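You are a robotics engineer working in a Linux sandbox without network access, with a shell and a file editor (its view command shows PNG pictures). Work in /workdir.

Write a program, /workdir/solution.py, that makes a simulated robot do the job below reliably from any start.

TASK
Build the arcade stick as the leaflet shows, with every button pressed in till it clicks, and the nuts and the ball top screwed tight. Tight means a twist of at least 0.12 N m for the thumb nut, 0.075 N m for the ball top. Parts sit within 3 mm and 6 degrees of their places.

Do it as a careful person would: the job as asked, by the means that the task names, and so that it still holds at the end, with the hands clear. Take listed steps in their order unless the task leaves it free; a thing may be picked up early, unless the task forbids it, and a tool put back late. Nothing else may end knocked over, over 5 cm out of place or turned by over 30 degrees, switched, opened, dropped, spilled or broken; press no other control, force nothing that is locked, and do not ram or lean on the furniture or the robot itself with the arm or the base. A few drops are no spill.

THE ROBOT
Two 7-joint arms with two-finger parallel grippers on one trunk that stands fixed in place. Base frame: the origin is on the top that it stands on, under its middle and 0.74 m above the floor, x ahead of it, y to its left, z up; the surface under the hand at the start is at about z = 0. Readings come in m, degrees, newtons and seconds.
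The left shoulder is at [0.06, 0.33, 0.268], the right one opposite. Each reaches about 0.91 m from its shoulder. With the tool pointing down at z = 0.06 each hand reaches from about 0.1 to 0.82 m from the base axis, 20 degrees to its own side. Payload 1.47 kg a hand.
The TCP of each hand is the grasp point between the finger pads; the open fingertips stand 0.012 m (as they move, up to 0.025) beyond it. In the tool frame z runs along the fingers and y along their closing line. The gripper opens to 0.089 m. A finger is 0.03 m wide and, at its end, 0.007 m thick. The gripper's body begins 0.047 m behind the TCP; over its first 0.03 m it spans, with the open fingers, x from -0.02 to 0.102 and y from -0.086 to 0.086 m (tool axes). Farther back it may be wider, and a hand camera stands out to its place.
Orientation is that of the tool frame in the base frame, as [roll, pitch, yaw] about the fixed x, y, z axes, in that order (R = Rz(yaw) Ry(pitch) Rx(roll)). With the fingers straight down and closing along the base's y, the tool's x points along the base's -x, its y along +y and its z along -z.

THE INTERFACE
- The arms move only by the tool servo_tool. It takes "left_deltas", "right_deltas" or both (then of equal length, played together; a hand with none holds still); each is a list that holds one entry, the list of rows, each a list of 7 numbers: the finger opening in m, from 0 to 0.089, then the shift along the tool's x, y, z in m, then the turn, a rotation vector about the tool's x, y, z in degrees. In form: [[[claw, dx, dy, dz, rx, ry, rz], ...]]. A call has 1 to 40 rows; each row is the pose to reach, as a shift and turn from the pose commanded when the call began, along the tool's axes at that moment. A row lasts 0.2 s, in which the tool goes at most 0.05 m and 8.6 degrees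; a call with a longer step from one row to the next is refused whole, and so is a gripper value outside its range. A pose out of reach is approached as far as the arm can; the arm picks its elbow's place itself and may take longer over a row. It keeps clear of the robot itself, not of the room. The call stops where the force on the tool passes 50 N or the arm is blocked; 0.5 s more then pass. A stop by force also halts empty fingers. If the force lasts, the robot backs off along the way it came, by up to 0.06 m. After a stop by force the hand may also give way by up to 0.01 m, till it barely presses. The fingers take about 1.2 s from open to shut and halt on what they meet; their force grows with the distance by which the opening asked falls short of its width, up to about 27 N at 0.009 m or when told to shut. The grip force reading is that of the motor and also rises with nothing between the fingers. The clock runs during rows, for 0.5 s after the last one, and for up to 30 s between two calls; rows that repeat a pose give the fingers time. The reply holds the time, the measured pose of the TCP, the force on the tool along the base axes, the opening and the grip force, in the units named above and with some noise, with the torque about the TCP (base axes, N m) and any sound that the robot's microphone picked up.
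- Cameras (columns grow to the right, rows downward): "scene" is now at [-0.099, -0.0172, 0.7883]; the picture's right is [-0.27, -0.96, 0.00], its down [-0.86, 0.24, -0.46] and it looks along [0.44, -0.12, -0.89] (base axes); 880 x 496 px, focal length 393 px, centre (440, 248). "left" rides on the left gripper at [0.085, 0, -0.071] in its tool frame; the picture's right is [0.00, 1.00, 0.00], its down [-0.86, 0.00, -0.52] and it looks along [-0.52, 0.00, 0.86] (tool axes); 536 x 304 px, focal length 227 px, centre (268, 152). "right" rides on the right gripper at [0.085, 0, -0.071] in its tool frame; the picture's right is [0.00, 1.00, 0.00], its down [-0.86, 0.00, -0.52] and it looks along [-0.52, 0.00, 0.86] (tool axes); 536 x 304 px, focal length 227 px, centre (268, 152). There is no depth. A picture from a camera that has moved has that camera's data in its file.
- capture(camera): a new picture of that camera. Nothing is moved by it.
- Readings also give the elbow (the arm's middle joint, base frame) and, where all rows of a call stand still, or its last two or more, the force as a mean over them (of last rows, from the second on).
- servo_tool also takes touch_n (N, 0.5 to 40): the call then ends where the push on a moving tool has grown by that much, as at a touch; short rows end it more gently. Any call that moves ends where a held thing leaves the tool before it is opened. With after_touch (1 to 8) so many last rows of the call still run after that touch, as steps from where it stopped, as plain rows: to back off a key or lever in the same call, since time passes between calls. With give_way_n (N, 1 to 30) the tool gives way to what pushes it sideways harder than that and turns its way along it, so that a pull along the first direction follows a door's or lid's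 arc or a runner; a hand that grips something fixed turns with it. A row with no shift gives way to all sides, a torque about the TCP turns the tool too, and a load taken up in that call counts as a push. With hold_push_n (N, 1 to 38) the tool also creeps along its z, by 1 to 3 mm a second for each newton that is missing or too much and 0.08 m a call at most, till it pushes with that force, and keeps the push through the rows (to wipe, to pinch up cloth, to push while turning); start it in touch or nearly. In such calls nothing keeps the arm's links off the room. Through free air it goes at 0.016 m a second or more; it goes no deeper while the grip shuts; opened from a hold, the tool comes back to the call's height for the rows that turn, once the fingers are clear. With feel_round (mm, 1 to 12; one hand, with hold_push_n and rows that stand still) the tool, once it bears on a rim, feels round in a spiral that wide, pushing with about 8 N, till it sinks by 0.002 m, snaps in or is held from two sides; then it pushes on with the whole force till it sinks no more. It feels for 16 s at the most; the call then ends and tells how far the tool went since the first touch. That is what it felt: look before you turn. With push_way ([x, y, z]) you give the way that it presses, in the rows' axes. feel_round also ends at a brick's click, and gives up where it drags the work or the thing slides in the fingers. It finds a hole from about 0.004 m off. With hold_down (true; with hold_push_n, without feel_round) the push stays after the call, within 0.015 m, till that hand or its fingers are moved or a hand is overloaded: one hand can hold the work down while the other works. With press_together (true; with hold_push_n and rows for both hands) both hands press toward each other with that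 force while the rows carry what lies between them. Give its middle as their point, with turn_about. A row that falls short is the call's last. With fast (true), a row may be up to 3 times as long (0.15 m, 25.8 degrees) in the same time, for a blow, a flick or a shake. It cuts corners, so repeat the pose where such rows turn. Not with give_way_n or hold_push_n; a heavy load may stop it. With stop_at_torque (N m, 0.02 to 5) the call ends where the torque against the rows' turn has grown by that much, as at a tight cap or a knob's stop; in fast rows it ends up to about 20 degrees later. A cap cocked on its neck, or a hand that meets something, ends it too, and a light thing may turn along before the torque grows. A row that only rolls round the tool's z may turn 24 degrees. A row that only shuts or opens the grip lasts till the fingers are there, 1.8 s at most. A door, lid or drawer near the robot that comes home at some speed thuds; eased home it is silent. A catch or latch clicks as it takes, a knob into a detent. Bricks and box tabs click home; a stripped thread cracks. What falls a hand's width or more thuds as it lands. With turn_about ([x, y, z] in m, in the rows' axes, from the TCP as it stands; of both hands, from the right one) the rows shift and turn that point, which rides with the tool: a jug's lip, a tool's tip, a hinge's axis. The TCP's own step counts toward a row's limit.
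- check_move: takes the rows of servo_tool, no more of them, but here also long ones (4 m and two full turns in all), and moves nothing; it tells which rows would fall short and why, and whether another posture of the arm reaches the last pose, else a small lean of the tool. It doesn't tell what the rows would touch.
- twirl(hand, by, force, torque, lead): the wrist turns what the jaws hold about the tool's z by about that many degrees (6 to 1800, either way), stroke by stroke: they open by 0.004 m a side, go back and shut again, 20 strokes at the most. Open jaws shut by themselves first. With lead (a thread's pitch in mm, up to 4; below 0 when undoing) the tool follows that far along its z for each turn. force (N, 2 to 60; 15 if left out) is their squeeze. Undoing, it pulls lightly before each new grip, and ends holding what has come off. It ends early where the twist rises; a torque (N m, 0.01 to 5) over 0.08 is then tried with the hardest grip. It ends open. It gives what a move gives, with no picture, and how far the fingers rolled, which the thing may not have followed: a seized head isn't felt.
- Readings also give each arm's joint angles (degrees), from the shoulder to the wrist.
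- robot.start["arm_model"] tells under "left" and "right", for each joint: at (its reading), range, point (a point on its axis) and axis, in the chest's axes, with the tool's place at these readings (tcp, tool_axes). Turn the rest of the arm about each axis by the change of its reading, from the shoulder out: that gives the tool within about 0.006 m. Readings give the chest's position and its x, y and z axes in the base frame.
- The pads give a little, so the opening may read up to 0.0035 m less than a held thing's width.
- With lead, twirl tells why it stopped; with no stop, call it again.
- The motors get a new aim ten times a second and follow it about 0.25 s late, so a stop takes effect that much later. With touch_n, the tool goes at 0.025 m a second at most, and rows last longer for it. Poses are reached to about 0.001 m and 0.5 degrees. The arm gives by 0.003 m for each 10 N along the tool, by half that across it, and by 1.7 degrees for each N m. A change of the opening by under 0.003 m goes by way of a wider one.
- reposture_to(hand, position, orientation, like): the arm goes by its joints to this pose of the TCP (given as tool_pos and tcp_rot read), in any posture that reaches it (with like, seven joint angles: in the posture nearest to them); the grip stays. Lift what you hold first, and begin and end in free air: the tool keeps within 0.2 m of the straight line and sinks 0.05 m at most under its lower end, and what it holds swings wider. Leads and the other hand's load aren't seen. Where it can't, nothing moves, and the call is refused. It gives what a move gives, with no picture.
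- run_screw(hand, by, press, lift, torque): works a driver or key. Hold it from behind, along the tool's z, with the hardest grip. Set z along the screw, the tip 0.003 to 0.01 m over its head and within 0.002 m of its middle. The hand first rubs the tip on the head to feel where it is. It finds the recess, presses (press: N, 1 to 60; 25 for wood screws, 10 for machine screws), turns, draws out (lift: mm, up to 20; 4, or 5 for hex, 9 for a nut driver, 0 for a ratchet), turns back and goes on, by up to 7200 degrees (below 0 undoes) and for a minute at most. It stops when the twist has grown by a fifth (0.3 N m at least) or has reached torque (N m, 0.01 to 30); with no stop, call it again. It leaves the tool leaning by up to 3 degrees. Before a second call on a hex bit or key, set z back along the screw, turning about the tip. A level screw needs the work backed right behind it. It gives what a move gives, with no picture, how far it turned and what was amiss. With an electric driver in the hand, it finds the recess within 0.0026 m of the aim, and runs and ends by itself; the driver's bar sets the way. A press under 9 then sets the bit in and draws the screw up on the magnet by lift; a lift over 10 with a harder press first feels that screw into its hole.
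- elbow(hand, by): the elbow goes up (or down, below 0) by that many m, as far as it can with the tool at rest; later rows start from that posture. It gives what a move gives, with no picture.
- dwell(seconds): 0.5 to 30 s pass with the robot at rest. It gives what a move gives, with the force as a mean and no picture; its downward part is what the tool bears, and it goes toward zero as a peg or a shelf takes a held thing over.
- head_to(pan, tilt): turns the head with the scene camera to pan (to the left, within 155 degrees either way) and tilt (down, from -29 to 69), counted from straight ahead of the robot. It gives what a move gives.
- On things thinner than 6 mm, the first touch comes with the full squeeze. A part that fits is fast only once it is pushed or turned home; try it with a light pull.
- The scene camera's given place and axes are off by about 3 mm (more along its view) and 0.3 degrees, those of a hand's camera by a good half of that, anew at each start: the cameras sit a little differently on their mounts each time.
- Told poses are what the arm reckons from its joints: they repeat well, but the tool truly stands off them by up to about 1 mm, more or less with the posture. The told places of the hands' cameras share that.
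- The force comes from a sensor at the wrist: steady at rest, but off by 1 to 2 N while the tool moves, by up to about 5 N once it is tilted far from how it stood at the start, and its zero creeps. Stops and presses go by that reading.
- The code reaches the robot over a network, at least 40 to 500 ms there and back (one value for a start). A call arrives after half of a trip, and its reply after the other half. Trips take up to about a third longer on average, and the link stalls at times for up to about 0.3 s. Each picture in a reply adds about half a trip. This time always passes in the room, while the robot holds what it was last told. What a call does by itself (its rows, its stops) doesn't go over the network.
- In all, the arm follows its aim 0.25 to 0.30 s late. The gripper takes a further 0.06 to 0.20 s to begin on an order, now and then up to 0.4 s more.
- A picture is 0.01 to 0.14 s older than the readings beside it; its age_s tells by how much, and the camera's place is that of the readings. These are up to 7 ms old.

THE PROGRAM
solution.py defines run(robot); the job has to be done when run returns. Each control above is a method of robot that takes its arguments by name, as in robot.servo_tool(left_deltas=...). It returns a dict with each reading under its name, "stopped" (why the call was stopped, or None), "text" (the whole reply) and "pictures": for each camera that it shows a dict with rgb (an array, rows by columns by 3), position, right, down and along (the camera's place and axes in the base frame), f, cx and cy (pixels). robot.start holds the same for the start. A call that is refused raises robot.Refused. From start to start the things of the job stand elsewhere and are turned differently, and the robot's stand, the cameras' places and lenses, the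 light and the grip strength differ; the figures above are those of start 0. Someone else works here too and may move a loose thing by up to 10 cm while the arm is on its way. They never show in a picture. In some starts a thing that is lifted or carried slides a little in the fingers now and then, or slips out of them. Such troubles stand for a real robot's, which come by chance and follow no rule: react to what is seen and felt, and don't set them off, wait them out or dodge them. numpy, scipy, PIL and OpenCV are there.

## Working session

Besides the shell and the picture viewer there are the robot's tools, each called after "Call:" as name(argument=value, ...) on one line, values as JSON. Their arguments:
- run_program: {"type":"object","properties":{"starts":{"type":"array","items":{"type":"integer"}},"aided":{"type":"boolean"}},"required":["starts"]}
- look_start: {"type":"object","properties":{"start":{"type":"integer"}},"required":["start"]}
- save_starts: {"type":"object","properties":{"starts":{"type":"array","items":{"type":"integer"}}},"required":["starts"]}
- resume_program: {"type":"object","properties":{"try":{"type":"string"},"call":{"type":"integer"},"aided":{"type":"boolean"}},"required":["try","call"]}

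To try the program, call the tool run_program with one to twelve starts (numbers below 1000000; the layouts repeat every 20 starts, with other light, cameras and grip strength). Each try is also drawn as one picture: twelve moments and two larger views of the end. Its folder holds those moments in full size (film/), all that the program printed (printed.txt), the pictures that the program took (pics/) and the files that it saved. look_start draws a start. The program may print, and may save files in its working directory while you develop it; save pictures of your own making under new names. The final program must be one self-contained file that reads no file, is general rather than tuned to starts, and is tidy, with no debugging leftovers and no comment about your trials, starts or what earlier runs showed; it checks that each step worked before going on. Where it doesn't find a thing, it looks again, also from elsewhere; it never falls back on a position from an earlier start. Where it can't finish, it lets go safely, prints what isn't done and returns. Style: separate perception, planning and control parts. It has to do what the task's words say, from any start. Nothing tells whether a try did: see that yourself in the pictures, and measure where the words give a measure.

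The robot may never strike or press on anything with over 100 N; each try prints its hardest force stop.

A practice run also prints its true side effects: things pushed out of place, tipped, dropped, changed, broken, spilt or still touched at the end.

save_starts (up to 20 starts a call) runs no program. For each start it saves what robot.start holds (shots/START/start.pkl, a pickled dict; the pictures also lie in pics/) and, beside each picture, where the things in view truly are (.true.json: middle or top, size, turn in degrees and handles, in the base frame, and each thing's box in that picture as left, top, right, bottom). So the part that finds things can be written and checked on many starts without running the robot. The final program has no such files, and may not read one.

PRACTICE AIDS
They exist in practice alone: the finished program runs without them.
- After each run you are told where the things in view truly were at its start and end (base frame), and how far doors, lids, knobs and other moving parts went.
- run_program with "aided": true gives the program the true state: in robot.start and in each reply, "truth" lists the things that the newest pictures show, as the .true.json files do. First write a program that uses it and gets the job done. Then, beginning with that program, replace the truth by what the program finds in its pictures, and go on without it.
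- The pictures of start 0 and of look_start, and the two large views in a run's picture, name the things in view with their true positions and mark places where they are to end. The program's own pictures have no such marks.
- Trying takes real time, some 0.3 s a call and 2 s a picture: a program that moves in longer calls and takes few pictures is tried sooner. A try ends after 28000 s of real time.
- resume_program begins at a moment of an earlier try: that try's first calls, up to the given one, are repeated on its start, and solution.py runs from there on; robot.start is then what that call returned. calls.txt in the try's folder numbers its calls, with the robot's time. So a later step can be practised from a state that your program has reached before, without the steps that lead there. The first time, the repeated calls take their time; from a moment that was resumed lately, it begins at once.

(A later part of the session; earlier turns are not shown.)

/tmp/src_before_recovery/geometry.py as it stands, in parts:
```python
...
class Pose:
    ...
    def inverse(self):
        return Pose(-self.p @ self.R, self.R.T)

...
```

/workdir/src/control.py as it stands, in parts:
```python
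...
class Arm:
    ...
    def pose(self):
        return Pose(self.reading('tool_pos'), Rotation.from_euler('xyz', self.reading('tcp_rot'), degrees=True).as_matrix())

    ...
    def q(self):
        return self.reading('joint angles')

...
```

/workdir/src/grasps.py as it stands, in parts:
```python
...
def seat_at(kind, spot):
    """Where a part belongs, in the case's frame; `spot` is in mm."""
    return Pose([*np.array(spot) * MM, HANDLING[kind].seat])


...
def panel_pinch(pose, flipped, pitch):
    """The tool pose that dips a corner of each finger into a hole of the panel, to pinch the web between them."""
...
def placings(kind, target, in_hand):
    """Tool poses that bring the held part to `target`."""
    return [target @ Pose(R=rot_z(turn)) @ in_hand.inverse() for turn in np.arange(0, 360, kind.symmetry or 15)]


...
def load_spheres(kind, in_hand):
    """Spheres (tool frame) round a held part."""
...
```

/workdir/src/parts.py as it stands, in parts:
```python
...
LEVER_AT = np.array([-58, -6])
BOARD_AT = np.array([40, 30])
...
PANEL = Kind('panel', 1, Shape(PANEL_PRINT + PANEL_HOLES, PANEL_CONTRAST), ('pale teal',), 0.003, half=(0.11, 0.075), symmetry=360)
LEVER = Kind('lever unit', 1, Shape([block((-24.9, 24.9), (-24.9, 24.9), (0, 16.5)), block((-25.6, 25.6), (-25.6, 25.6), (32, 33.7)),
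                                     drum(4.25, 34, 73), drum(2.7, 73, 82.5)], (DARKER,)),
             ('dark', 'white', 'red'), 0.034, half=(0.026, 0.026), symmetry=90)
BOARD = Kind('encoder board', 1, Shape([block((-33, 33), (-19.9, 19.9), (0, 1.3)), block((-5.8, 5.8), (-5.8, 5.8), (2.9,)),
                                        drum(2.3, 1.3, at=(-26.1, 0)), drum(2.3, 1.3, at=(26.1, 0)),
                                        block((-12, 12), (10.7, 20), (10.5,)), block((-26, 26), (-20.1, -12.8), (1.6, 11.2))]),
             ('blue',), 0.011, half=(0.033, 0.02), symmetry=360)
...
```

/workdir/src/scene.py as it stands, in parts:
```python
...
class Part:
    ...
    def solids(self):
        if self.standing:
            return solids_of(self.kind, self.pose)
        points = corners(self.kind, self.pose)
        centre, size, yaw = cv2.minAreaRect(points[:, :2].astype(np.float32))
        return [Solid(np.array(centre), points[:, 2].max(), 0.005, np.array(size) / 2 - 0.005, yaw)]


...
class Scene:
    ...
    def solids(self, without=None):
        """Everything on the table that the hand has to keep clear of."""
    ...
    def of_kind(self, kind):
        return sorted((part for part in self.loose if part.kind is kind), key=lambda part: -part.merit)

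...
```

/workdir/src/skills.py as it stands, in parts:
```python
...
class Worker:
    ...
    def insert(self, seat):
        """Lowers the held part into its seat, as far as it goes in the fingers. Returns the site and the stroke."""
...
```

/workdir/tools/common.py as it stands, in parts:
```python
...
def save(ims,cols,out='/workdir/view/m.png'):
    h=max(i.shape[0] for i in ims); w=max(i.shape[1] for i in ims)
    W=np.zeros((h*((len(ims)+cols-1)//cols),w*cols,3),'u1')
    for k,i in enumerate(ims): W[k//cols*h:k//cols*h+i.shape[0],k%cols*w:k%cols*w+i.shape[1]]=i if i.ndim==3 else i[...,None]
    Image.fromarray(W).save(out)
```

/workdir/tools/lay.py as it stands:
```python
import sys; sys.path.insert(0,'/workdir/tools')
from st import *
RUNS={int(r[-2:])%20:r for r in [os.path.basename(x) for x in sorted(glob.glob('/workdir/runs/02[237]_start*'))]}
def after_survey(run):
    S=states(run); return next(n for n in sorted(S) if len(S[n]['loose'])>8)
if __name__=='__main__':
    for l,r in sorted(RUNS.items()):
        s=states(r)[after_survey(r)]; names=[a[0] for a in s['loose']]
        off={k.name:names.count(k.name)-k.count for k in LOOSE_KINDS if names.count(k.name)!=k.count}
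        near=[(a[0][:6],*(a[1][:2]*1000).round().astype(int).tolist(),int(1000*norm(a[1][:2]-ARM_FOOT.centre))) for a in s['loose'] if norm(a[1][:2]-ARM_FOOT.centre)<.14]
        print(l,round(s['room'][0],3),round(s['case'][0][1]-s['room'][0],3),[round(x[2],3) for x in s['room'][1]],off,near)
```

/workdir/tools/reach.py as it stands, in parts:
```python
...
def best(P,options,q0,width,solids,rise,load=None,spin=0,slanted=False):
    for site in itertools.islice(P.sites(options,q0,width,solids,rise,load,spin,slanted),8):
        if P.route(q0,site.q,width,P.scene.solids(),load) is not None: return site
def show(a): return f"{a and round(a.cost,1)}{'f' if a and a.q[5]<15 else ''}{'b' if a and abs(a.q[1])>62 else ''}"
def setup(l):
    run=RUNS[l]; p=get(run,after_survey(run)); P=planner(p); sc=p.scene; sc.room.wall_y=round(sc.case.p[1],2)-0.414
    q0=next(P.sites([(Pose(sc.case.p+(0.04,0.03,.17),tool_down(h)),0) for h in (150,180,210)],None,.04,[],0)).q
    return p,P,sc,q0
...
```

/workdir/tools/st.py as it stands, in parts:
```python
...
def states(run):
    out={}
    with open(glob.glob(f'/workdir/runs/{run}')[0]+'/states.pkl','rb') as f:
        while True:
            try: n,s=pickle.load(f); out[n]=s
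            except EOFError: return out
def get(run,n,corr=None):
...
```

View /workdir/runs/038_start94/film.png

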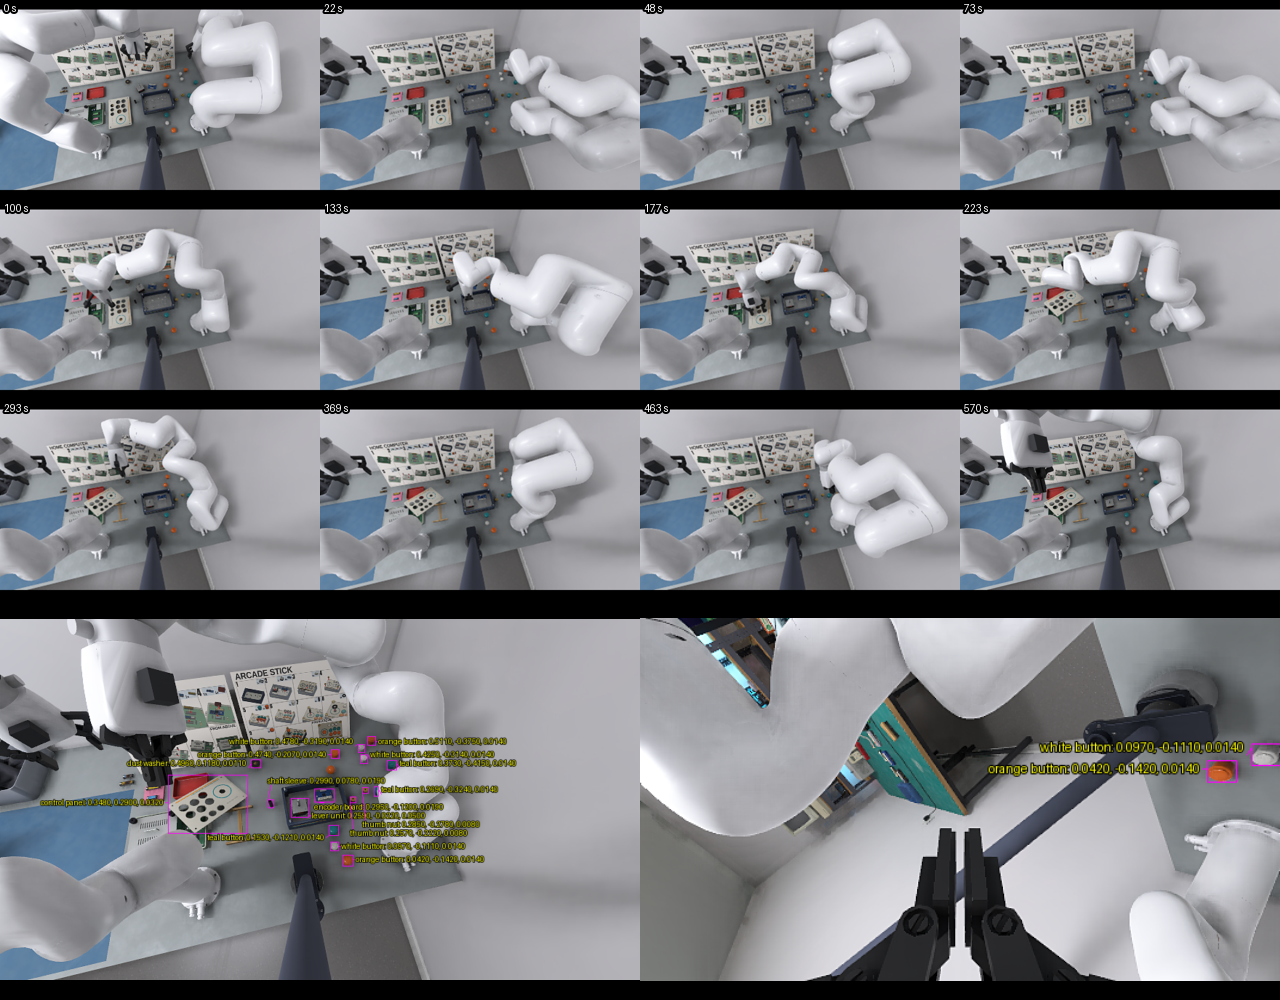

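```bash
cd /workdir && grep -H "posture off" runs/*/log.txt | sed 's#runs/##; s#/log.txt:##' | cut -c1-150; sed -n 18,24p runs/038_start94/calls.txt | cut -c1-330; sed -n 150,200p runs/038_start94/log.txt | grep -v "stops so far" | cut -c1-200
```

```text
022_start40   posture off [  80.    2.  -38.  134.    1.   45. -108.] [  67.    1.  -25.  134.    1.   45. -108.]
022_start40   posture off [ 23.   2.  -3. 130.   6.  73. -80.] [ 46.   2. -26. 130.   7.  73. -81.]
022_start41   posture off [ 58.   2.   9. 130.  -0.  48. -53.] [ 40.   2.  27. 130.  -1.  48. -52.]
023_start48   posture off [ 56.   2. -31. 141. -40.  39.   0.] [ 72.   2. -47. 142. -39.  38.   0.]
027_start47   posture off [ 58.   2.  10. 130.  -1.  48. -51.] [ 82.   1. -14. 130.   0.  48. -52.]
028_start76   posture off [ 114.8   -7.5 -101.   131.3   25.9   71.3 -134.2] [ 139.   -3. -131.  140.   55.   51. -129.]
031_start65   posture off [  -6.9    1.2    3.5  134.3    0.    44.3 -138.3] [ 17. -28.  12. 155.   7.  53.  23.]
031_start65   posture off [ 109.9    1.9 -130.9  134.9    1.8   46.4   52.8] [ 125.    2. -146.  135.    1.   46.   53.]
031_start76   posture off [  -9.3  -34.2  -13.9  165.    30.9   71.8 -132.2] [ -11.  -34.  -12.  165.   31.   72. -133.]
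032_start11   posture off [-26.2  -0.7  -1.  134.2  -0.1  46.5 152.9] [-14.  -1. -13. 134.  -0.  47. 153.]
033_start45   posture off [ -20.9    0.3   38.5  135.1    0.2   44.8 -132.8] [  -8.    0.   26.  135.    0.   45. -132.]
033_start45   posture off [ -4.5   0.6  22.7 137.3  -0.5  42.1 -71.4] [ 33.   1. -14. 137.   0.  42. -72.]
033_start45   posture off [ 23.   -0.9  -9.7 139.2  -0.3  41.7 103.6] [ 50.  -1. -37. 139.  -1.  42. 104.]
033_start45   posture off [ 36.2  -0.9 -23.  139.2  -0.4  41.5 103.6] [ 51.  -1. -38. 139.  -1.  42. 104.]
033_start45   posture off [ 35.4  -0.9 -22.  138.8  -0.6  42.  103.7] [ 48.  -1. -35. 139.  -1.  42. 104.]
033_start45   posture off [ 20.   -0.8  -6.7 138.8  -0.5  42.  103.7] [ 50.  -1. -37. 139.  -1.  42. 104.]
033_start45   posture off [-125.3    0.2  131.7  139.8   49.1   48.5 -120.7] [-142.    0.  148.  140.   49.   49. -121.]
033_start45   posture off [-113.6    2.   135.8  142.1   -8.4   32.1   28.8] [-129.    2.  151.  142.   -7.   32.   28.]
033_start45   posture off [  10.5   -2.   -40.5  135.2   -1.7   46.3 -103.3] [  -3.   -2.  -27.  135.   -1.   46. -104.]
033_start45   posture off [ 68.9   1.4 -71.6 150.3  96.4  -8.  144.9] [ 81.   1. -84. 151.  95.  -8. 146.]
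034_start80   posture off [-17.7   7.2  78.5 106.3  26.5 136.   86.7] [ -2.  97. 120. 111.  -3. 115. 167.]
035_start84   posture off [  26.4   14.8   14.5  115.    -4.6   50.4 -105.5] [ -24.  -51.   27.  166.   23.   64. -107.]
036_start90   posture off [  49.2    3.5  -24.1  132.8    1.9   44.  -111.9] [ 33. -65. -31. 170. -29.  74.  88.]
038_start94   posture off [-18.    7.6  79.3 106.1  26.5 136.1  87.1] [ -1.  96. 120. 111.  -3. 116. 167.]
038_start94   posture off [-41.8  35.5  97.4  57.9  34.3  93.6 124.1] [-11.  73. 166.  53. -50.  94. 156.]
038_start94   posture off [ 66.1   0.6  11.8 129.2   7.2  46.2  98.9] [ 81.   1.  -3. 129.   7.  46.  99.]
038_start94   posture off [  39.9   41.6    4.7   67.8   25.5   83.8 -117.4] [  42.   45.   -2.   63.   30.   84. -116.]
038_start94   posture off [-32.   47.9 148.1 129.6 -25.8  88.6  99.6] [  8.  98. 159. 113. -74. 102.  89.]
038_start94   posture off [ 21.9  37.9  72.9  56.3  16.5 106.1  37.9] [ 39.  78. 148.  53. -57. 121.  73.]
18 27.4 s dwell
19 27.5 s capture
20 30.3 s reposture_to
21 31.1 s servo_tool
22 33.6 s reposture_to
23 34.6 s dwell
24 34.7 s capture
  picture 135 204.5 [301.5 142.8 178.9] [  47.   29.    7.   88.   21.   83. -132.]
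   posture off [  39.9   41.6    4.7   67.8   25.5   83.8 -117.4] [  42.   45.   -2.   63.   30.   84. -116.]
TROUBLE the panel slipped out of the fingers 137
 hover panel 8.5 0.0
  picture 142 214.2 [274.9 -80.2 153.2] [ 143.   54. -124.  165.   89.   92. -129.]
   sits panel [ 0.96 -0.55  0.  ] 0.09 0.57
   sits panel [ 0.96 -0.55  0.  ] 0.09 0.57
SEEK panel [412.21 182.34] 142
  picture 148 223.7 [376.1 182.4 185.4] [ 96.  23. -34. 106. -22.  44.  81.]
   strays panel [(348, 290, 31, 15, 0.87, 0.73), (348, 290, 31, 15, 0.87, 0.73)]
  picture 151 232.3 [429.1 178.3 225.8] [ 58.  33.  -7.  73.   4.  75. 112.]
  picture 154 238.8 [306.6 248.9 225.3] [  63.   33.    6.   72.   -4.   75. -111.]
  picture 157 243.1 [401.  271.2 239.8] [62. 33. -2. 74.  1. 58.  0.]
   identify panel [348.61 290.27  30.55] axis [ 0.13 -0.22  0.97] 14.9 0.83 1.0
    
 no grasp panel [348.61 290.27  30.55]
  picture 161 265.8 [314.2 165.8 185.1] [ 76.  13.  -4. 113. -38.  50.  96.]
  picture 164 269.5 [314.1 -69.5 185.4] [ 26. -33.  31. 160. -16.  32.  68.]
  picture 167 273.5 [ 366.7 -304.2  188.1] [ -2. -44.   8. 164.   7.  44.   1.]
  picture 170 279.1 [ 221.1 -285.9  185. ] [-26. -43.  43. 152.  13.  92. 148.]
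```

```bash
cd /workdir && cat src/robot_model.py
```

```text
from geometry import *
# ============================================================================
# The robot's build
# ============================================================================

FULL_OPEN = 0.089
FINGER_HALF_WIDTH = 0.015
CAMERA_IN_TOOL = Pose([0.085, 0.0, -0.071], [[0, -0.8567, -0.5158], [1, 0, 0], [0, -0.5158, 0.8567]])


def fingertip(width):
    """How far the fingertips stand beyond the TCP at this opening."""
    return np.sqrt(0.055 ** 2 - (width / 2 - 0.0095) ** 2) - 0.0305


def sphere_chain(a, b, radius):
    """Rows of x, y, z, radius (m) that fill a capsule given in mm."""
    a, b = np.array(a, float), np.array(b, float)
    steps = np.linspace(0, 1, int(np.ceil(norm(b - a) / radius)) + 1)[:, None]
    return np.c_[a + steps * (b - a), np.full(len(steps), radius)] * MM


def finger_spheres(width):
    half, tip = width / 2 / MM, fingertip(width) / MM
    rows = []
    for side in (1, -1):
        rows += [(x, side * (half + 3.3), tip - z, 3.6) for x in (-12, -4, 4, 12) for z in (3.6, 12)]
        rows += [(x, side * (half + 6), tip - z, 7) for x in (-7, 7) for z in (17, 31)]
        rows += [(0, side * (half + y), tip - z, 14) for y, z in ((8, 46), (22, 59), (34, 68))]
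    return np.array(rows) * MM


PALM_SPHERES = np.array([
    (0, -30, -68, 25), (0, 0, -68, 25), (0, 30, -68, 25), (0, -20, -100, 34), (0, 20, -100, 34), (0, 0, -135, 46),
    (0, 0, -170, 50), (-38, 0, -100, 29), (62, 0, -105, 14), (92, 0, -82, 22)]) * MM

LINK_CAPSULES = [
    (0, (0, 0, -180), (0, 0, -20), 52), (0, (0, -10, 0), (0, 68, 0), 52),
    (1, (0, 70, 40), (0, 70, 115), 48), (1, (0, 20, 125), (0, 0, 190), 48),
    (2, (0, 5, 235), (20, 10, 280), 47), (2, (52, 19, 293), (52, -20, 293), 52),
    (3, (0, -70, 0), (-5, -72, 8), 52), (3, (-35, -85, 40), (-80, -84, 85), 39), (3, (-80, -50, 98), (-80, 0, 100), 47),
    (3, (-79, 0, 140), (-78, 0, 180), 44),
    (4, (0, 0, -150), (0, -30, -112), 40), (4, (0, -56, -78), (0, -56, -40), 31), (4, (0, 0, 0), (0, -50, 0), 41),
    (5, (0, 19, 0), (-78, 2, -4), 41), (5, (-40, 0, 28), (-76, 0, 52), 40)]

HEAD_POLE = np.vstack([sphere_chain((0, 0, 10), (0, 0, 30), 62), sphere_chain((0, 0, 105), (58, 0, 105), 30),
                       sphere_chain((0, 0, 130), (-160, 0, 740), 28), sphere_chain((-125, 0, 830), (-125, 0, 831), 100)])


class Kinematics:
    """One arm: its frames for given joint angles, and its postures for a given tool pose."""

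    UPPER = np.array([0.0525, 0.0, 0.293])
    FORE = np.array([-0.0775, 0.0, 0.3425])
    HAND = np.array([-0.076, 0.0, 0.247])

    def __init__(self, model, chest):
        self.shoulder = np.array(model['point'][0]) + chest
        odd = np.sign(model['axis'][0][2])
        self.sign = np.array([odd, 1, odd, 1, odd, 1, odd])
        self.low, self.high = np.array(model['range'], float).T
        chains = [(link, sphere_chain(a, b, r) * (1, odd, 1, 1)) for link, a, b, r in LINK_CAPSULES]
        self.links = [np.vstack([c for link, c in chains if link == k]) for k in range(6)]
        self.link_of = np.concatenate([np.full(len(s), k) for k, s in enumerate(self.links)])
        self.foot_guard = np.r_[self.shoulder + (0.014, 0, -0.208), 0.049]

    def frames(self, q):
        """Axes and origins of the seven links; the last is the tool."""
        a = np.asarray(q, float) * self.sign
        axes = [rot_z(a[..., 0])]
        for j in range(1, 7):
            axes.append(axes[-1] @ (rot_y(a[..., j]) if j % 2 else rot_z(a[..., j] + (180 if j == 6 else 0))))
        shoulder = np.broadcast_to(self.shoulder, a.shape[:-1] + (3,))
        elbow = shoulder + axes[2] @ self.UPPER
        wrist = elbow + axes[3] @ self.FORE
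        return axes, [shoulder, shoulder, shoulder, elbow, wrist, wrist, wrist + axes[5] @ self.HAND]

    def tool(self, q):
        axes, origins = self.frames(q)
        return Pose(origins[6], axes[6])

    def spheres(self, q, hand):
        """Centres and radii of the spheres round the links, followed by those of `hand` (tool frame)."""
        axes, origins = self.frames(q)
        groups = self.links + [hand]
        centres = [s[:, :3] @ np.swapaxes(R, -1, -2) + o[..., None, :] for s, R, o in zip(groups, axes, origins)]
        return np.concatenate(centres, -2), np.concatenate([s[:, 3] for s in groups])

    def jacobian(self, q):
        axes, origins = self.frames(q)
        spin = np.stack([axes[j][..., 1 if j % 2 else 2] * self.sign[j] for j in range(7)], -2)
        lever = origins[6][..., None, :] - np.stack(origins, -2)
        return np.swapaxes(np.concatenate([np.cross(spin, lever), spin], -1), -1, -2)

    def follow(self, q, shift, turn=(0, 0, 0), steps=4):
        """Joint angles along a straight tool move, taking the least joint motion as the servo does."""
        twist = np.concatenate(np.broadcast_arrays(shift, np.radians(turn)), -1)[..., None] / steps

        def advance(at):
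            J = self.jacobian(at)
            Jt = np.swapaxes(J, -1, -2)
            return np.degrees(Jt @ np.linalg.inv(J @ Jt + 1e-7 * np.eye(6)) @ twist)[..., 0]

        path = [np.array(q, float)]
        for _ in range(steps):
            path.append(path[-1] + advance(path[-1] + advance(path[-1]) / 2))
        return np.stack(path)

    def limit_gap(self, q):
        return np.minimum(q - self.low, self.high - q)

    def postures(self, pose, step=4.0):
        """Joint angles, sampled along the arm's free motion, that put the tool at `pose`."""
        psi = np.radians(np.arange(0, 360, step))[:, None]
        z = pose.R[:, 2]
        x6 = np.cos(psi) * pose.R[:, 0] + np.sin(psi) * pose.R[:, 1]
        span = pose.p - self.HAND[2] * z - self.HAND[0] * x6 - self.shoulder
        upper, fore = norm(self.UPPER), norm(self.FORE)
        with np.errstate(invalid='ignore'):
            bend = np.arccos((norm(span) ** 2 - upper ** 2 - fore ** 2) / (2 * upper * fore))
            q4 = np.degrees(bend + np.arctan2(*self.UPPER[::2]) - np.arctan2(*self.FORE[::2]))
            local = self.UPPER @ rot_y(q4) + self.FORE
            along, across = span @ z, np.sum(span * x6, 1)
            spread = np.arccos(local[:, 2] / np.hypot(along, across))
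        found = []
        for side in (1, -1):
            t = (np.arctan2(across, along) + side * spread)[:, None]
            z4 = np.cos(t) * z + np.sin(t) * x6
            x4 = unit(span - local[:, 2:] * z4) * np.sign(local[:, :1])
            y4, y6 = np.cross(z4, x4), np.cross(z, x6)
            R3 = np.stack([x4, y4, z4], -1) @ rot_y(-q4)
            q5 = np.arctan2(-np.sum(y6 * x4, 1), np.sum(y6 * y4, 1))
            for lean in (1, -1):
                q1 = np.arctan2(lean * R3[:, 1, 2], lean * R3[:, 0, 2])
                q2 = lean * np.arccos(np.clip(R3[:, 2, 2], -1, 1))
                q3 = np.arctan2(lean * R3[:, 2, 1], -lean * R3[:, 2, 0])
                found.append(np.degrees(np.stack([q1, q2, q3, np.radians(q4), q5, -t[:, 0], -psi[:, 0] - np.pi], 1)))
        q = np.concatenate(found)
        q = q[np.isfinite(q).all(1)] * self.sign
        q[:, [0, 2, 4, 5, 6]] = wrap(q[:, [0, 2, 4, 5, 6]])
        return q[(self.limit_gap(q) > 0).all(1)]
```

```bash
cd /workdir && cat tools/vis.py | head -40; cat > /tmp/a.py <<'EOF'
import sys; sys.path.insert(0,'/workdir/tools')
from st import *
ims=[]
for run,ns in (('038_start94',(120,124,127,131)),('038_start93',None)):
    S=states(run)
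    ns=ns or [n for n in sorted(S) if 90<n<=118][-5:]
    print(run,ns)
    for n in ns:
        p=get(run,n); ims.append(cv2.cvtColor(cv2.imread(p.file),cv2.COLOR_BGR2RGB))
save(ims,3)
EOF
python3 /tmp/a.py; grep -n -A42 "STEP panel" runs/038_start93/log.txt | cut -c1-200; grep -h -A14 "STEP panel" runs/03[458]*/log.txt | grep -E "^   case"
```

```text
import sys; sys.path.insert(0,'/workdir/tools'); sys.path.insert(0,'/workdir/src')
from common import loadpic, save
from vision import *
import glob,json,time
np.set_printoptions(precision=4,suppress=True,linewidth=170)
def load(f,width=None,spheres=None,corr=np.zeros(7)):
    s=loadpic(f); fingers=()
    if width is not None:
        cam=Pose(s['position'],np.column_stack([s['right'],s['down'],s['along']])); tool=cam@CAMERA_IN_TOOL.inverse()
        fingers=[tool(p) for p in finger_pieces(width)]
    base=np.vstack([HEAD_POLE[:12]]+[sphere_chain((60,y,20),(60,y,260),52) for y in (330,-330)]+[np.array([[0.06,y,0.0,0.066]]) for y in (.33,-.33)])
    p=Picture(s,corr,base if spheres is None else spheres,fingers); p.name=f
    if width is not None: p.tool=tool
    return p
def draw(p,items,k=2,crop=None,mask=True):
    im=np.clip(p.rgb*1.15,0,255); 
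    if mask: im[~p.clear]=im[~p.clear]*0.6+[50,0,50]
    im=cv2.resize(im.astype('u1'),None,fx=k,fy=k,interpolation=cv2.INTER_CUBIC); al=[]
    for kind,pose,label in items:
        e=outline(p,kind.shape,pose,200); uv=p.project(pose(e.points)); al.append(uv)
        off,ok=nearest_edges(p,e,uv,1.5)
        for a,o in zip(uv,ok): cv2.circle(im,tuple(np.round(((np.clip(a,-2000,2000)+.5)*k-.5)*16).astype(int)),12,(0,255,0) if o else (255,0,0),-1,cv2.LINE_AA,4)
        if label: cv2.putText(im,label,tuple(((np.clip(uv.min(0),0,2000))*k).astype(int)),0,0.4,(255,255,0))
    if crop:
        uv=np.vstack(al); c=((uv.min(0)+uv.max(0))/2*k); im=cv2.getRectSubPix(im,(crop,crop),tuple(map(float,c)))
    return im
038_start94 (120, 124, 127, 131)
038_start93 [94, 101, 104, 112, 116]
67:STEP panel (0, 0) 80 155.6
68-SEEK panel [ 294.95 -323.15] 80
69-  picture 84 160.2 [ 276.9 -292.1  185.3] [ 34. -54.   6. 169. -27.  72. 108.]
70-   strays panel []
71-  picture 87 171.0 [ 391.8 -403.3  188.2] [  5. -36. -20. 159. -12.  41.  -5.]
72-   strays panel []
73-  picture 90 176.6 [ 251.3 -243.   184.9] [  58.  -29.  -39.  146.   -4.   86. -152.]
74-   strays panel []
75- approach panel [275.95 -36.41  12.  ]  42 1.7 0.0595 0.0085
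76-  picture 94 181.9 [274.8 -27.6 130.2] [  16.   18.   27.  116.   15.   83. -151.]
77-   seen [275.46 -35.36  12.  ] -0.1 1.38 
78-   grip 0.0601 [-0.43  0.1   0.25]
79-  picture 101 191.3 [ 383.6 -280.4  153.6] [ -11.  -10.   -5.  146.   41.   69. -136.]
80-   case [ 264.88 -280.89] -90.44 0.52 0.34
81- hover panel 5.6 0.0
82-  picture 104 194.1 [ 273.8 -280.1  153.6] [ -10.  -34.  -14.  165.   31.   72. -133.]
83-      held0 [-1.65 -3.22  0.  ] 0.24 slid [-1.73 -1.02 -4.41] 0.46
84-   held [-3.57 -1.84  2.72] [ 263.17 -282.22  125.79] -89.1 lean 0.0 0.46 0.5 
85-     # 106 servo_tool 197.4 ['stopped in row 4 touch'] [ 0.6 -0.3 -1.8]
86-   left 14.8 [ 0.35 -0.18] 
87-     # 107 servo_tool 198.8 ['stopped in row 4 touch'] [ 0.3 -0.2 -1.7]
88-   left 13.5 [0.55 0.12] 
89-     # 108 servo_tool 207.0 ['the right tool went since the first touch: [-0.0027, -0.0038, -0.0156]', 'stopped in row 2 (right hand): it sank and bears again, or is held from two sides'] [-0.2  0.
90-  picture 112 210.4 [ 273.3 -283.4  111.6] [  -8.  -27.  -16.  168.   34.   64. -137.]
91-   sits panel [ 0.42 -2.94  0.  ] 0.87 0.54
92-   DOUBT 
93-   sits panel [ 0.42 -2.94  0.  ] 0.87 0.54
94-TROUBLE the panel is not in its seat 112
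95- hover panel 3.5 0.0
96-  picture 116 217.5 [ 273.3 -278.   153.5] [-20. -38.   1. 166.  34.  73.  48.]
97-   sits panel [ 0.14 -2.65  0.  ] 0.9 0.43
98-   sits panel [ 0.14 -2.65  0.  ] 0.9 0.43
99-SEEK panel [ 264.88 -280.89] 116
100-  picture 120 222.1 [ 329.5 -280.7  177.2] [ -1. -38.  11. 158.   8.  60.   4.]
101-   strays panel []
102-  picture 123 233.4 [ 361.  -361.   187.6] [ -7. -45.   0. 165.   2.  45.  -8.]
103-   strays panel []
104-  picture 126 239.0 [ 221.5 -200.8  185.3] [  46.  -28.  -20.  149.    6.   84. -152.]
105-   strays panel []
106-  picture 130 254.4 [386.  -36.9 185. ] [  17.   18.   19.  103.   12.   86. -148.]
107-   strays panel []
108-  picture 133 273.0 [ 385.6 -272.1  185.4] [ -74.   30.   90.  120.  -18.   91. -151.]
109-   strays panel []
   case [ 265.81 -181.02] -89.88 0.6 0.33
   case [ 265.32 -379.36] -90.07 0.58 0.34
   case [ 264.94 -379.05] -89.79 0.59 0.34
   case [ 265.19 -279.89] -89.98 0.57 0.34
   case [ 265.32 -279.88] -89.89 0.54 0.34
   case [ 265.43 -379.57] -89.97 0.46 0.34
   case [ 264.14 -179.  ] -89.89 0.51 0.34
   case [ 265.66 -379.04] -90.04 0.57 0.33
   case [ 264.66 -129.24] -90.06 0.49 0.36
   case [ 264.88 -280.89] -90.44 0.52 0.34
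```

View /workdir/view/m.png

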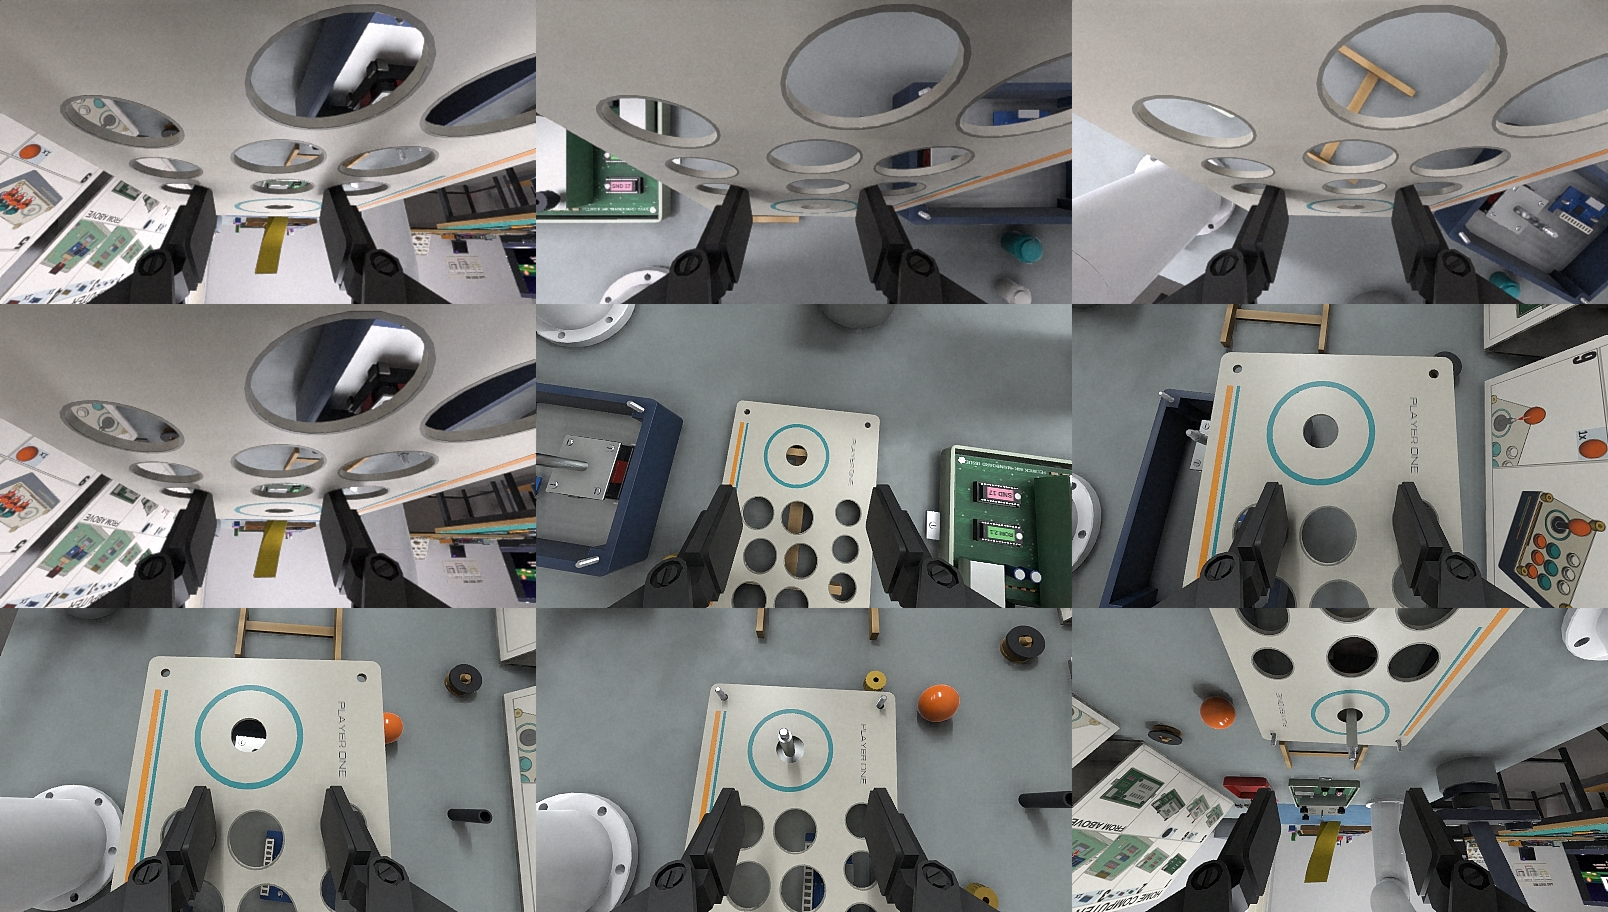

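```bash
cd /workdir && sed -n 110,150p runs/038_start93/log.txt | cut -c1-190; cat > /tmp/a.py <<'EOF'
import sys; sys.path.insert(0,'/workdir/tools')
from reach import *
for l in range(20):
    if l not in RUNS: continue
    p,P,sc,q0=setup(l); part=sc.of_kind(PANEL)[0]; sc.mounted=[(LEVER,seat_at(LEVER,LEVER_AT)),(BOARD,seat_at(BOARD,BOARD_AT))]
    sc.loose=[x for x in sc.loose if x.kind not in (LEVER,BOARD)]
    out=[]
    for fl in (0,1):
        opts=[(panel_pinch(part.pose,fl,pitch),abs(pitch-42)/4) for pitch in (42,36,48)]
        s=best(P,opts,q0,.068,sc.solids(part),.095); t=None
        if s:
            ih=s.work.inverse()@part.pose
            t=best(P,[(x,0) for x in placings(PANEL,sc.case@seat_at(PANEL,(0,0)),ih)],s.q,.0615,sc.solids(part),.082,load_spheres(PANEL,ih))
        out.append(show(s)+' '+show(t))
    print(l,(part.pose.p[:2]*1000).round(),round(part.pose.yaw),round(sc.case.p[1],2),out,flush=True)
EOF
python3 /tmp/a.py
```

```text
  picture 137 287.6 [ 314.  -506.8  185.2] [-56. -48.  10. 169.  45.  45. -77.]
   strays panel []
  picture 140 291.0 [ 206.5 -506.3  188.1] [-69. -61.   6. 169.  20.  66. -73.]
   strays panel []
  picture 143 296.5 [ 226.4 -271.1  185.7] [  50.  -37.  -35.  151.   -7.   89. -152.]
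   strays panel [(266, -246, 41, 17, 0.38, 0.51)]
  picture 147 311.6 [ 190.2 -148.3  231.8] [ 65. -54.  -8. 157.  -7.  77. -88.]
  picture 150 316.0 [ 302.5 -118.1  232.5] [ 46. -29.  -4. 144.  -2.  66. -17.]
  picture 153 319.9 [ 331.9 -229.8  232.1] [ 29. -37.  -8. 148.  -5.  68.  55.]
   identify panel [ 265.2  -283.05   48.18] axis [-0.  0.  1.] 0.2 0.76 0.7
    
 approach panel [ 265.2  -283.05   48.18]  42 2.3 0.0595 0.0085
  picture 157 346.1 [ 274.  -282.   165.7] [   0.  -38.  -24.  165.   24.   71. -125.]
   fallen seen [ 0.06 -0.97  0.  ] 0.9 0.67
   seen [ 265.26 -284.02   48.18] -0.0 2.0 
   grip 0.0595 [-0.14 -0.12  0.27]
  picture 164 356.4 [ 383.2 -281.3  153.4] [  13.  -11.  -28.  146.   38.   66. -132.]
   case [ 265.15 -280.89] -90.51 0.49 0.32
 hover panel 5.6 0.0
  picture 167 359.3 [ 272.9 -280.7  153.3] [ -15.  -34.   -9.  165.   33.   74. -134.]
      held0 [0.75 0.2  0.  ] 0.88 slid [0.73 0.2  0.01] 0.88
   held [0.09 0.77 0.08] [ 265.04 -280.95  129.87] -89.9 lean 0.2 0.88 0.49 
     # 169 servo_tool 363.4 ['stopped in row 4 touch'] [ 0.  -0.8  0.6]
   left 15.0 [ 0.28 -0.18] 
     # 170 servo_tool 364.6 ['stopped in row 3 touch'] [-0.4 -0.6  0.7]
   left 15.0 [ 0.08 -0.18] 
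     # 171 servo_tool 368.4 ['the right tool went since the first touch: [-0.0005, -0.0013, -0.0144]', 'stopped in row 2 (right hand): it sank and bears again, or is held from two sides'] [ 
  picture 175 371.8 [ 272.7 -283.   110.7] [ -13.  -27.  -10.  168.   36.   64. -140.]
   sits panel [-0.23 -2.03  0.  ] 0.87 0.55
   sits panel [-0.23 -2.03  0.  ] 0.87 0.55
STEP thumb nut [-98  63] 176 373.2
 approach thumb nut [ 336.95 -141.44    0.  ]  0 3.4 0.0195 0.014
  picture 180 378.4 [ 337.6 -141.1  123.9] [ -30.  -36.   64.  150.   40.   55. -102.]
   seen [ 336.64 -141.29    0.  ] 0.0 1.08 
   grip 0.0195 [-0.04 -0.21  0.5 ]
 hover thumb nut 4.1 280.0
  picture 187 390.8 [ 329.3 -182.9  159.5] [-11. -35.  39. 154.  25.  57.  24.]
      held0 [0.34 0.51 0.  ] 0.84 slid [0.64 0.4  0.34] 0.85
   held [ 0.19 -0.58  0.  ] [ 329.8  -182.53  130.5 ] -120.5 lean 0.0 0.84 0.6 
   case [ 264.56 -281.92] -90.58 0.88 0.84
     # 189 servo_tool 394.3 ['stopped in row 5 touch'] [ 0.2 -0.5  0.1]
0 [283. 132.] 3 -0.08 ['2.6 5.8', '4.4 8.2b']
1 [196.  63.] -19 -0.18 ['2.3 2.1', '4.1 3.0']
2 [ 224. -146.] 2 -0.38 ['3.6 4.5', '4.4 2.9']
3 [ 196. -106.] -26 -0.38 ['2.6 3.7', '5.3 2.8']
4 [178. -57.] -6 -0.28 ['3.5 2.1', '4.5 2.9']
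5 [203. -61.] -6 -0.28 ['3.2 2.1', '4.9 2.9']
6 [ 246. -114.] -6 -0.38 ['3.1 3.8', '5.0 3.2']
7 [196.  47.] 5 -0.18 ['2.6 2.3', '4.3 3.2']
8 [293.  28.] 4 -0.18 ['2.8 2.6', '4.4 3.5']
10 [ 224. -164.] -3 -0.38 ['3.4 4.2', '4.4 2.8']
11 [ 191. -126.] 1 -0.38 ['3.4 4.3', '4.4 2.9']
12 [211. 146.] -5 -0.13 ['5.6 2.6', '4.4 3.5']
13 [273. -37.] 1 -0.28 ['3.1 2.2', '4.6 3.0']
14 [247. 196.] -1 -0.08 ['6.6 7.9b', '5.4 8.7b']
15 [ 198. -163.] -6 -0.38 ['3.2 4.0', '5.4 3.0']
16 [252. -26.] -14 -0.28 ['2.7 2.1', '4.6 2.8']
17 [200.  97.] -7 -0.18 ['5.1 2.3', '4.3 3.2']
18 [233. -64.] 5 -0.28 ['3.1 2.2', '4.9 3.0']
19 [230. 169.] -27 -0.08 ['2.3 5.8', '4.1 9.0b']
```

```bash
cd /workdir && cat > /tmp/a.py <<'EOF'
import sys; sys.path.insert(0,'/workdir/tools')
from reach import *
for l in (0,14,19,12,17):
    p,P,sc,q0=setup(l); part=sc.of_kind(PANEL)[0]; sc.mounted=[(LEVER,seat_at(LEVER,LEVER_AT)),(BOARD,seat_at(BOARD,BOARD_AT))]
    sc.loose=[x for x in sc.loose if x.kind not in (LEVER,BOARD)]
    for fl in (0,1):
      for pitch in (30,36,42,48):
        opts=[(panel_pinch(part.pose,fl,pitch),0)]
        s=best(P,opts,q0,.068,sc.solids(part),.095); t=None
        ih=opts[0][0].inverse()@part.pose
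        t=best(P,[(x,0) for x in placings(PANEL,sc.case@seat_at(PANEL,(0,0)),ih)],q0,.0615,sc.solids(part),.082,load_spheres(PANEL,ih))
        print(l,fl,pitch,show(s),s and s.q.round(),show(t),t and t.q.round())
EOF
python3 /tmp/a.py
```

```text
0 0 30 2.4 [  52.   31.    5.   92.   19.   79. -140.] 4.0 [   5.  -36.   32.  162.   62.   52. -103.]
0 0 36 2.5 [  47.   36.    9.   86.   20.   85. -140.] 8.6b [ 145.   67. -121.  162.   86.   93. -119.]
0 0 42 2.6 [  52.   40.    1.   79.   27.   93. -144.] 7.0 [ 146.   59. -124.  164.   87.   90. -123.]
0 0 48 2.7 [  49.   46.    2.   73.   29.  100. -144.] 6.5 [ 145.   53. -125.  166.   89.   90. -129.]
0 1 30 1.2 [52. 31.  5. 92. 19. 79. 40.] 3.0 [  5. -36.  32. 162.  62.  52.  77.]
0 1 36 2.9 [55. 35. -2. 86. 25. 87. 36.] 8.2b [ 145.   67. -121.  162.   86.   93.   61.]
0 1 42 None None None None
0 1 48 None None None None
14 0 30 3.0 [  59.   37.    4.   83.   23.   79. -132.] 4.0 [   7.  -35.   31.  162.   61.   52. -103.]
14 0 36 5.1 [  61.   41.   -2.   77.   29.   86. -135.] 9.1b [ 144.   68. -121.  162.   86.   95. -119.]
14 0 42 8.7 [  57.   46.    1.   71.   31.   92. -135.] 7.1 [ 145.   60. -123.  164.   87.   91. -124.]
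14 0 48 None None 6.6 [ 144.   54. -125.  166.   89.   91. -129.]
14 1 30 1.8 [59. 37.  4. 83. 23. 79. 48.] 2.9 [  7. -35.  31. 162.  61.  52.  77.]
14 1 36 3.9 [61. 41. -2. 77. 29. 86. 45.] 8.8b [ 144.   68. -121.  162.   86.   95.   61.]
14 1 42 None None None None
14 1 48 None None None None
19 0 30 2.1 [  57.   22.    5.  107.   33.   60. -117.] 3.9 [   7.  -35.   30.  162.   61.   51. -103.]
19 0 36 2.2 [  62.   24.   -5.  105.   41.   65. -124.] 9.5b [ 143.   69. -120.  162.   87.   96. -119.]
19 0 42 2.3 [  59.   26.   -4.  104.   46.   70. -128.] 7.2 [ 144.   60. -123.  164.   87.   92. -124.]
19 0 48 2.4 [  46.   29.    9.  103.   45.   71. -129.] 6.6 [ 143.   54. -124.  165.   89.   92. -129.]
19 1 30 1.0 [ 68.  23.  -8. 107.  38.  62.  60.] 2.9 [  7. -35.  30. 162.  61.  51.  77.]
19 1 36 2.6 [ 62.  24.  -5. 105.  41.  65.  56.] 9.2b [ 143.   69. -120.  162.   87.   96.   61.]
19 1 42 None None None None
19 1 48 None None None None
12 0 30 2.8 [  57.   24.    6.  103.   25.   70. -131.] 3.5 [  19.  -39.    9.  167.   46.   50. -101.]
12 0 36 4.1 [  57.   27.    3.   99.   30.   76. -135.] 3.9 [   8.  -39.   15.  168.   57.   57. -112.]
12 0 42 6.4 [  60.   31.   -2.   95.   35.   83. -138.] 3.9 [  12.  -37.    6.  169.   58.   56. -118.]
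12 0 48 8.9 [  53.   35.    3.   91.   36.   87. -139.] 4.1 [  10.  -34.    3.  169.   61.   60. -125.]
12 1 30 1.6 [ 57.  24.   6. 103.  25.  70.  49.] 2.6 [ 19. -39.   9. 167.  46.  50.  79.]
12 1 36 2.9 [57. 27.  3. 99. 30. 76. 45.] 3.6 [  8. -39.  15. 168.  57.  57.  68.]
12 1 42 None None None None
12 1 48 None None None None
17 0 30 2.6 [  59.   15.    2.  116.   28.   67. -134.] 3.2 [  16.  -44.   -2.  170.   36.   55. -103.]
17 0 36 3.6 [  58.   18.   -0.  112.   32.   73. -138.] 3.4 [  19.  -43.  -10.  171.   36.   55. -108.]
17 0 42 5.3 [  48.   22.    9.  109.   32.   77. -138.] 3.5 [  10.  -40.   -7.  170.   45.   60. -119.]
17 0 48 7.1 [  52.   26.    2.  106.   36.   83. -142.] 3.7 [  10.  -36.  -12.  170.   47.   62. -126.]
17 1 30 1.4 [ 59.  15.   2. 116.  28.  67.  46.] 2.3 [ 16. -44.  -2. 170.  36.  55.  77.]
17 1 36 2.8 [ 58.  18.  -0. 112.  32.  73.  42.] 3.3 [  9. -42.   0. 170.  43.  59.  67.]
17 1 42 None None None None
17 1 48 None None None None
```

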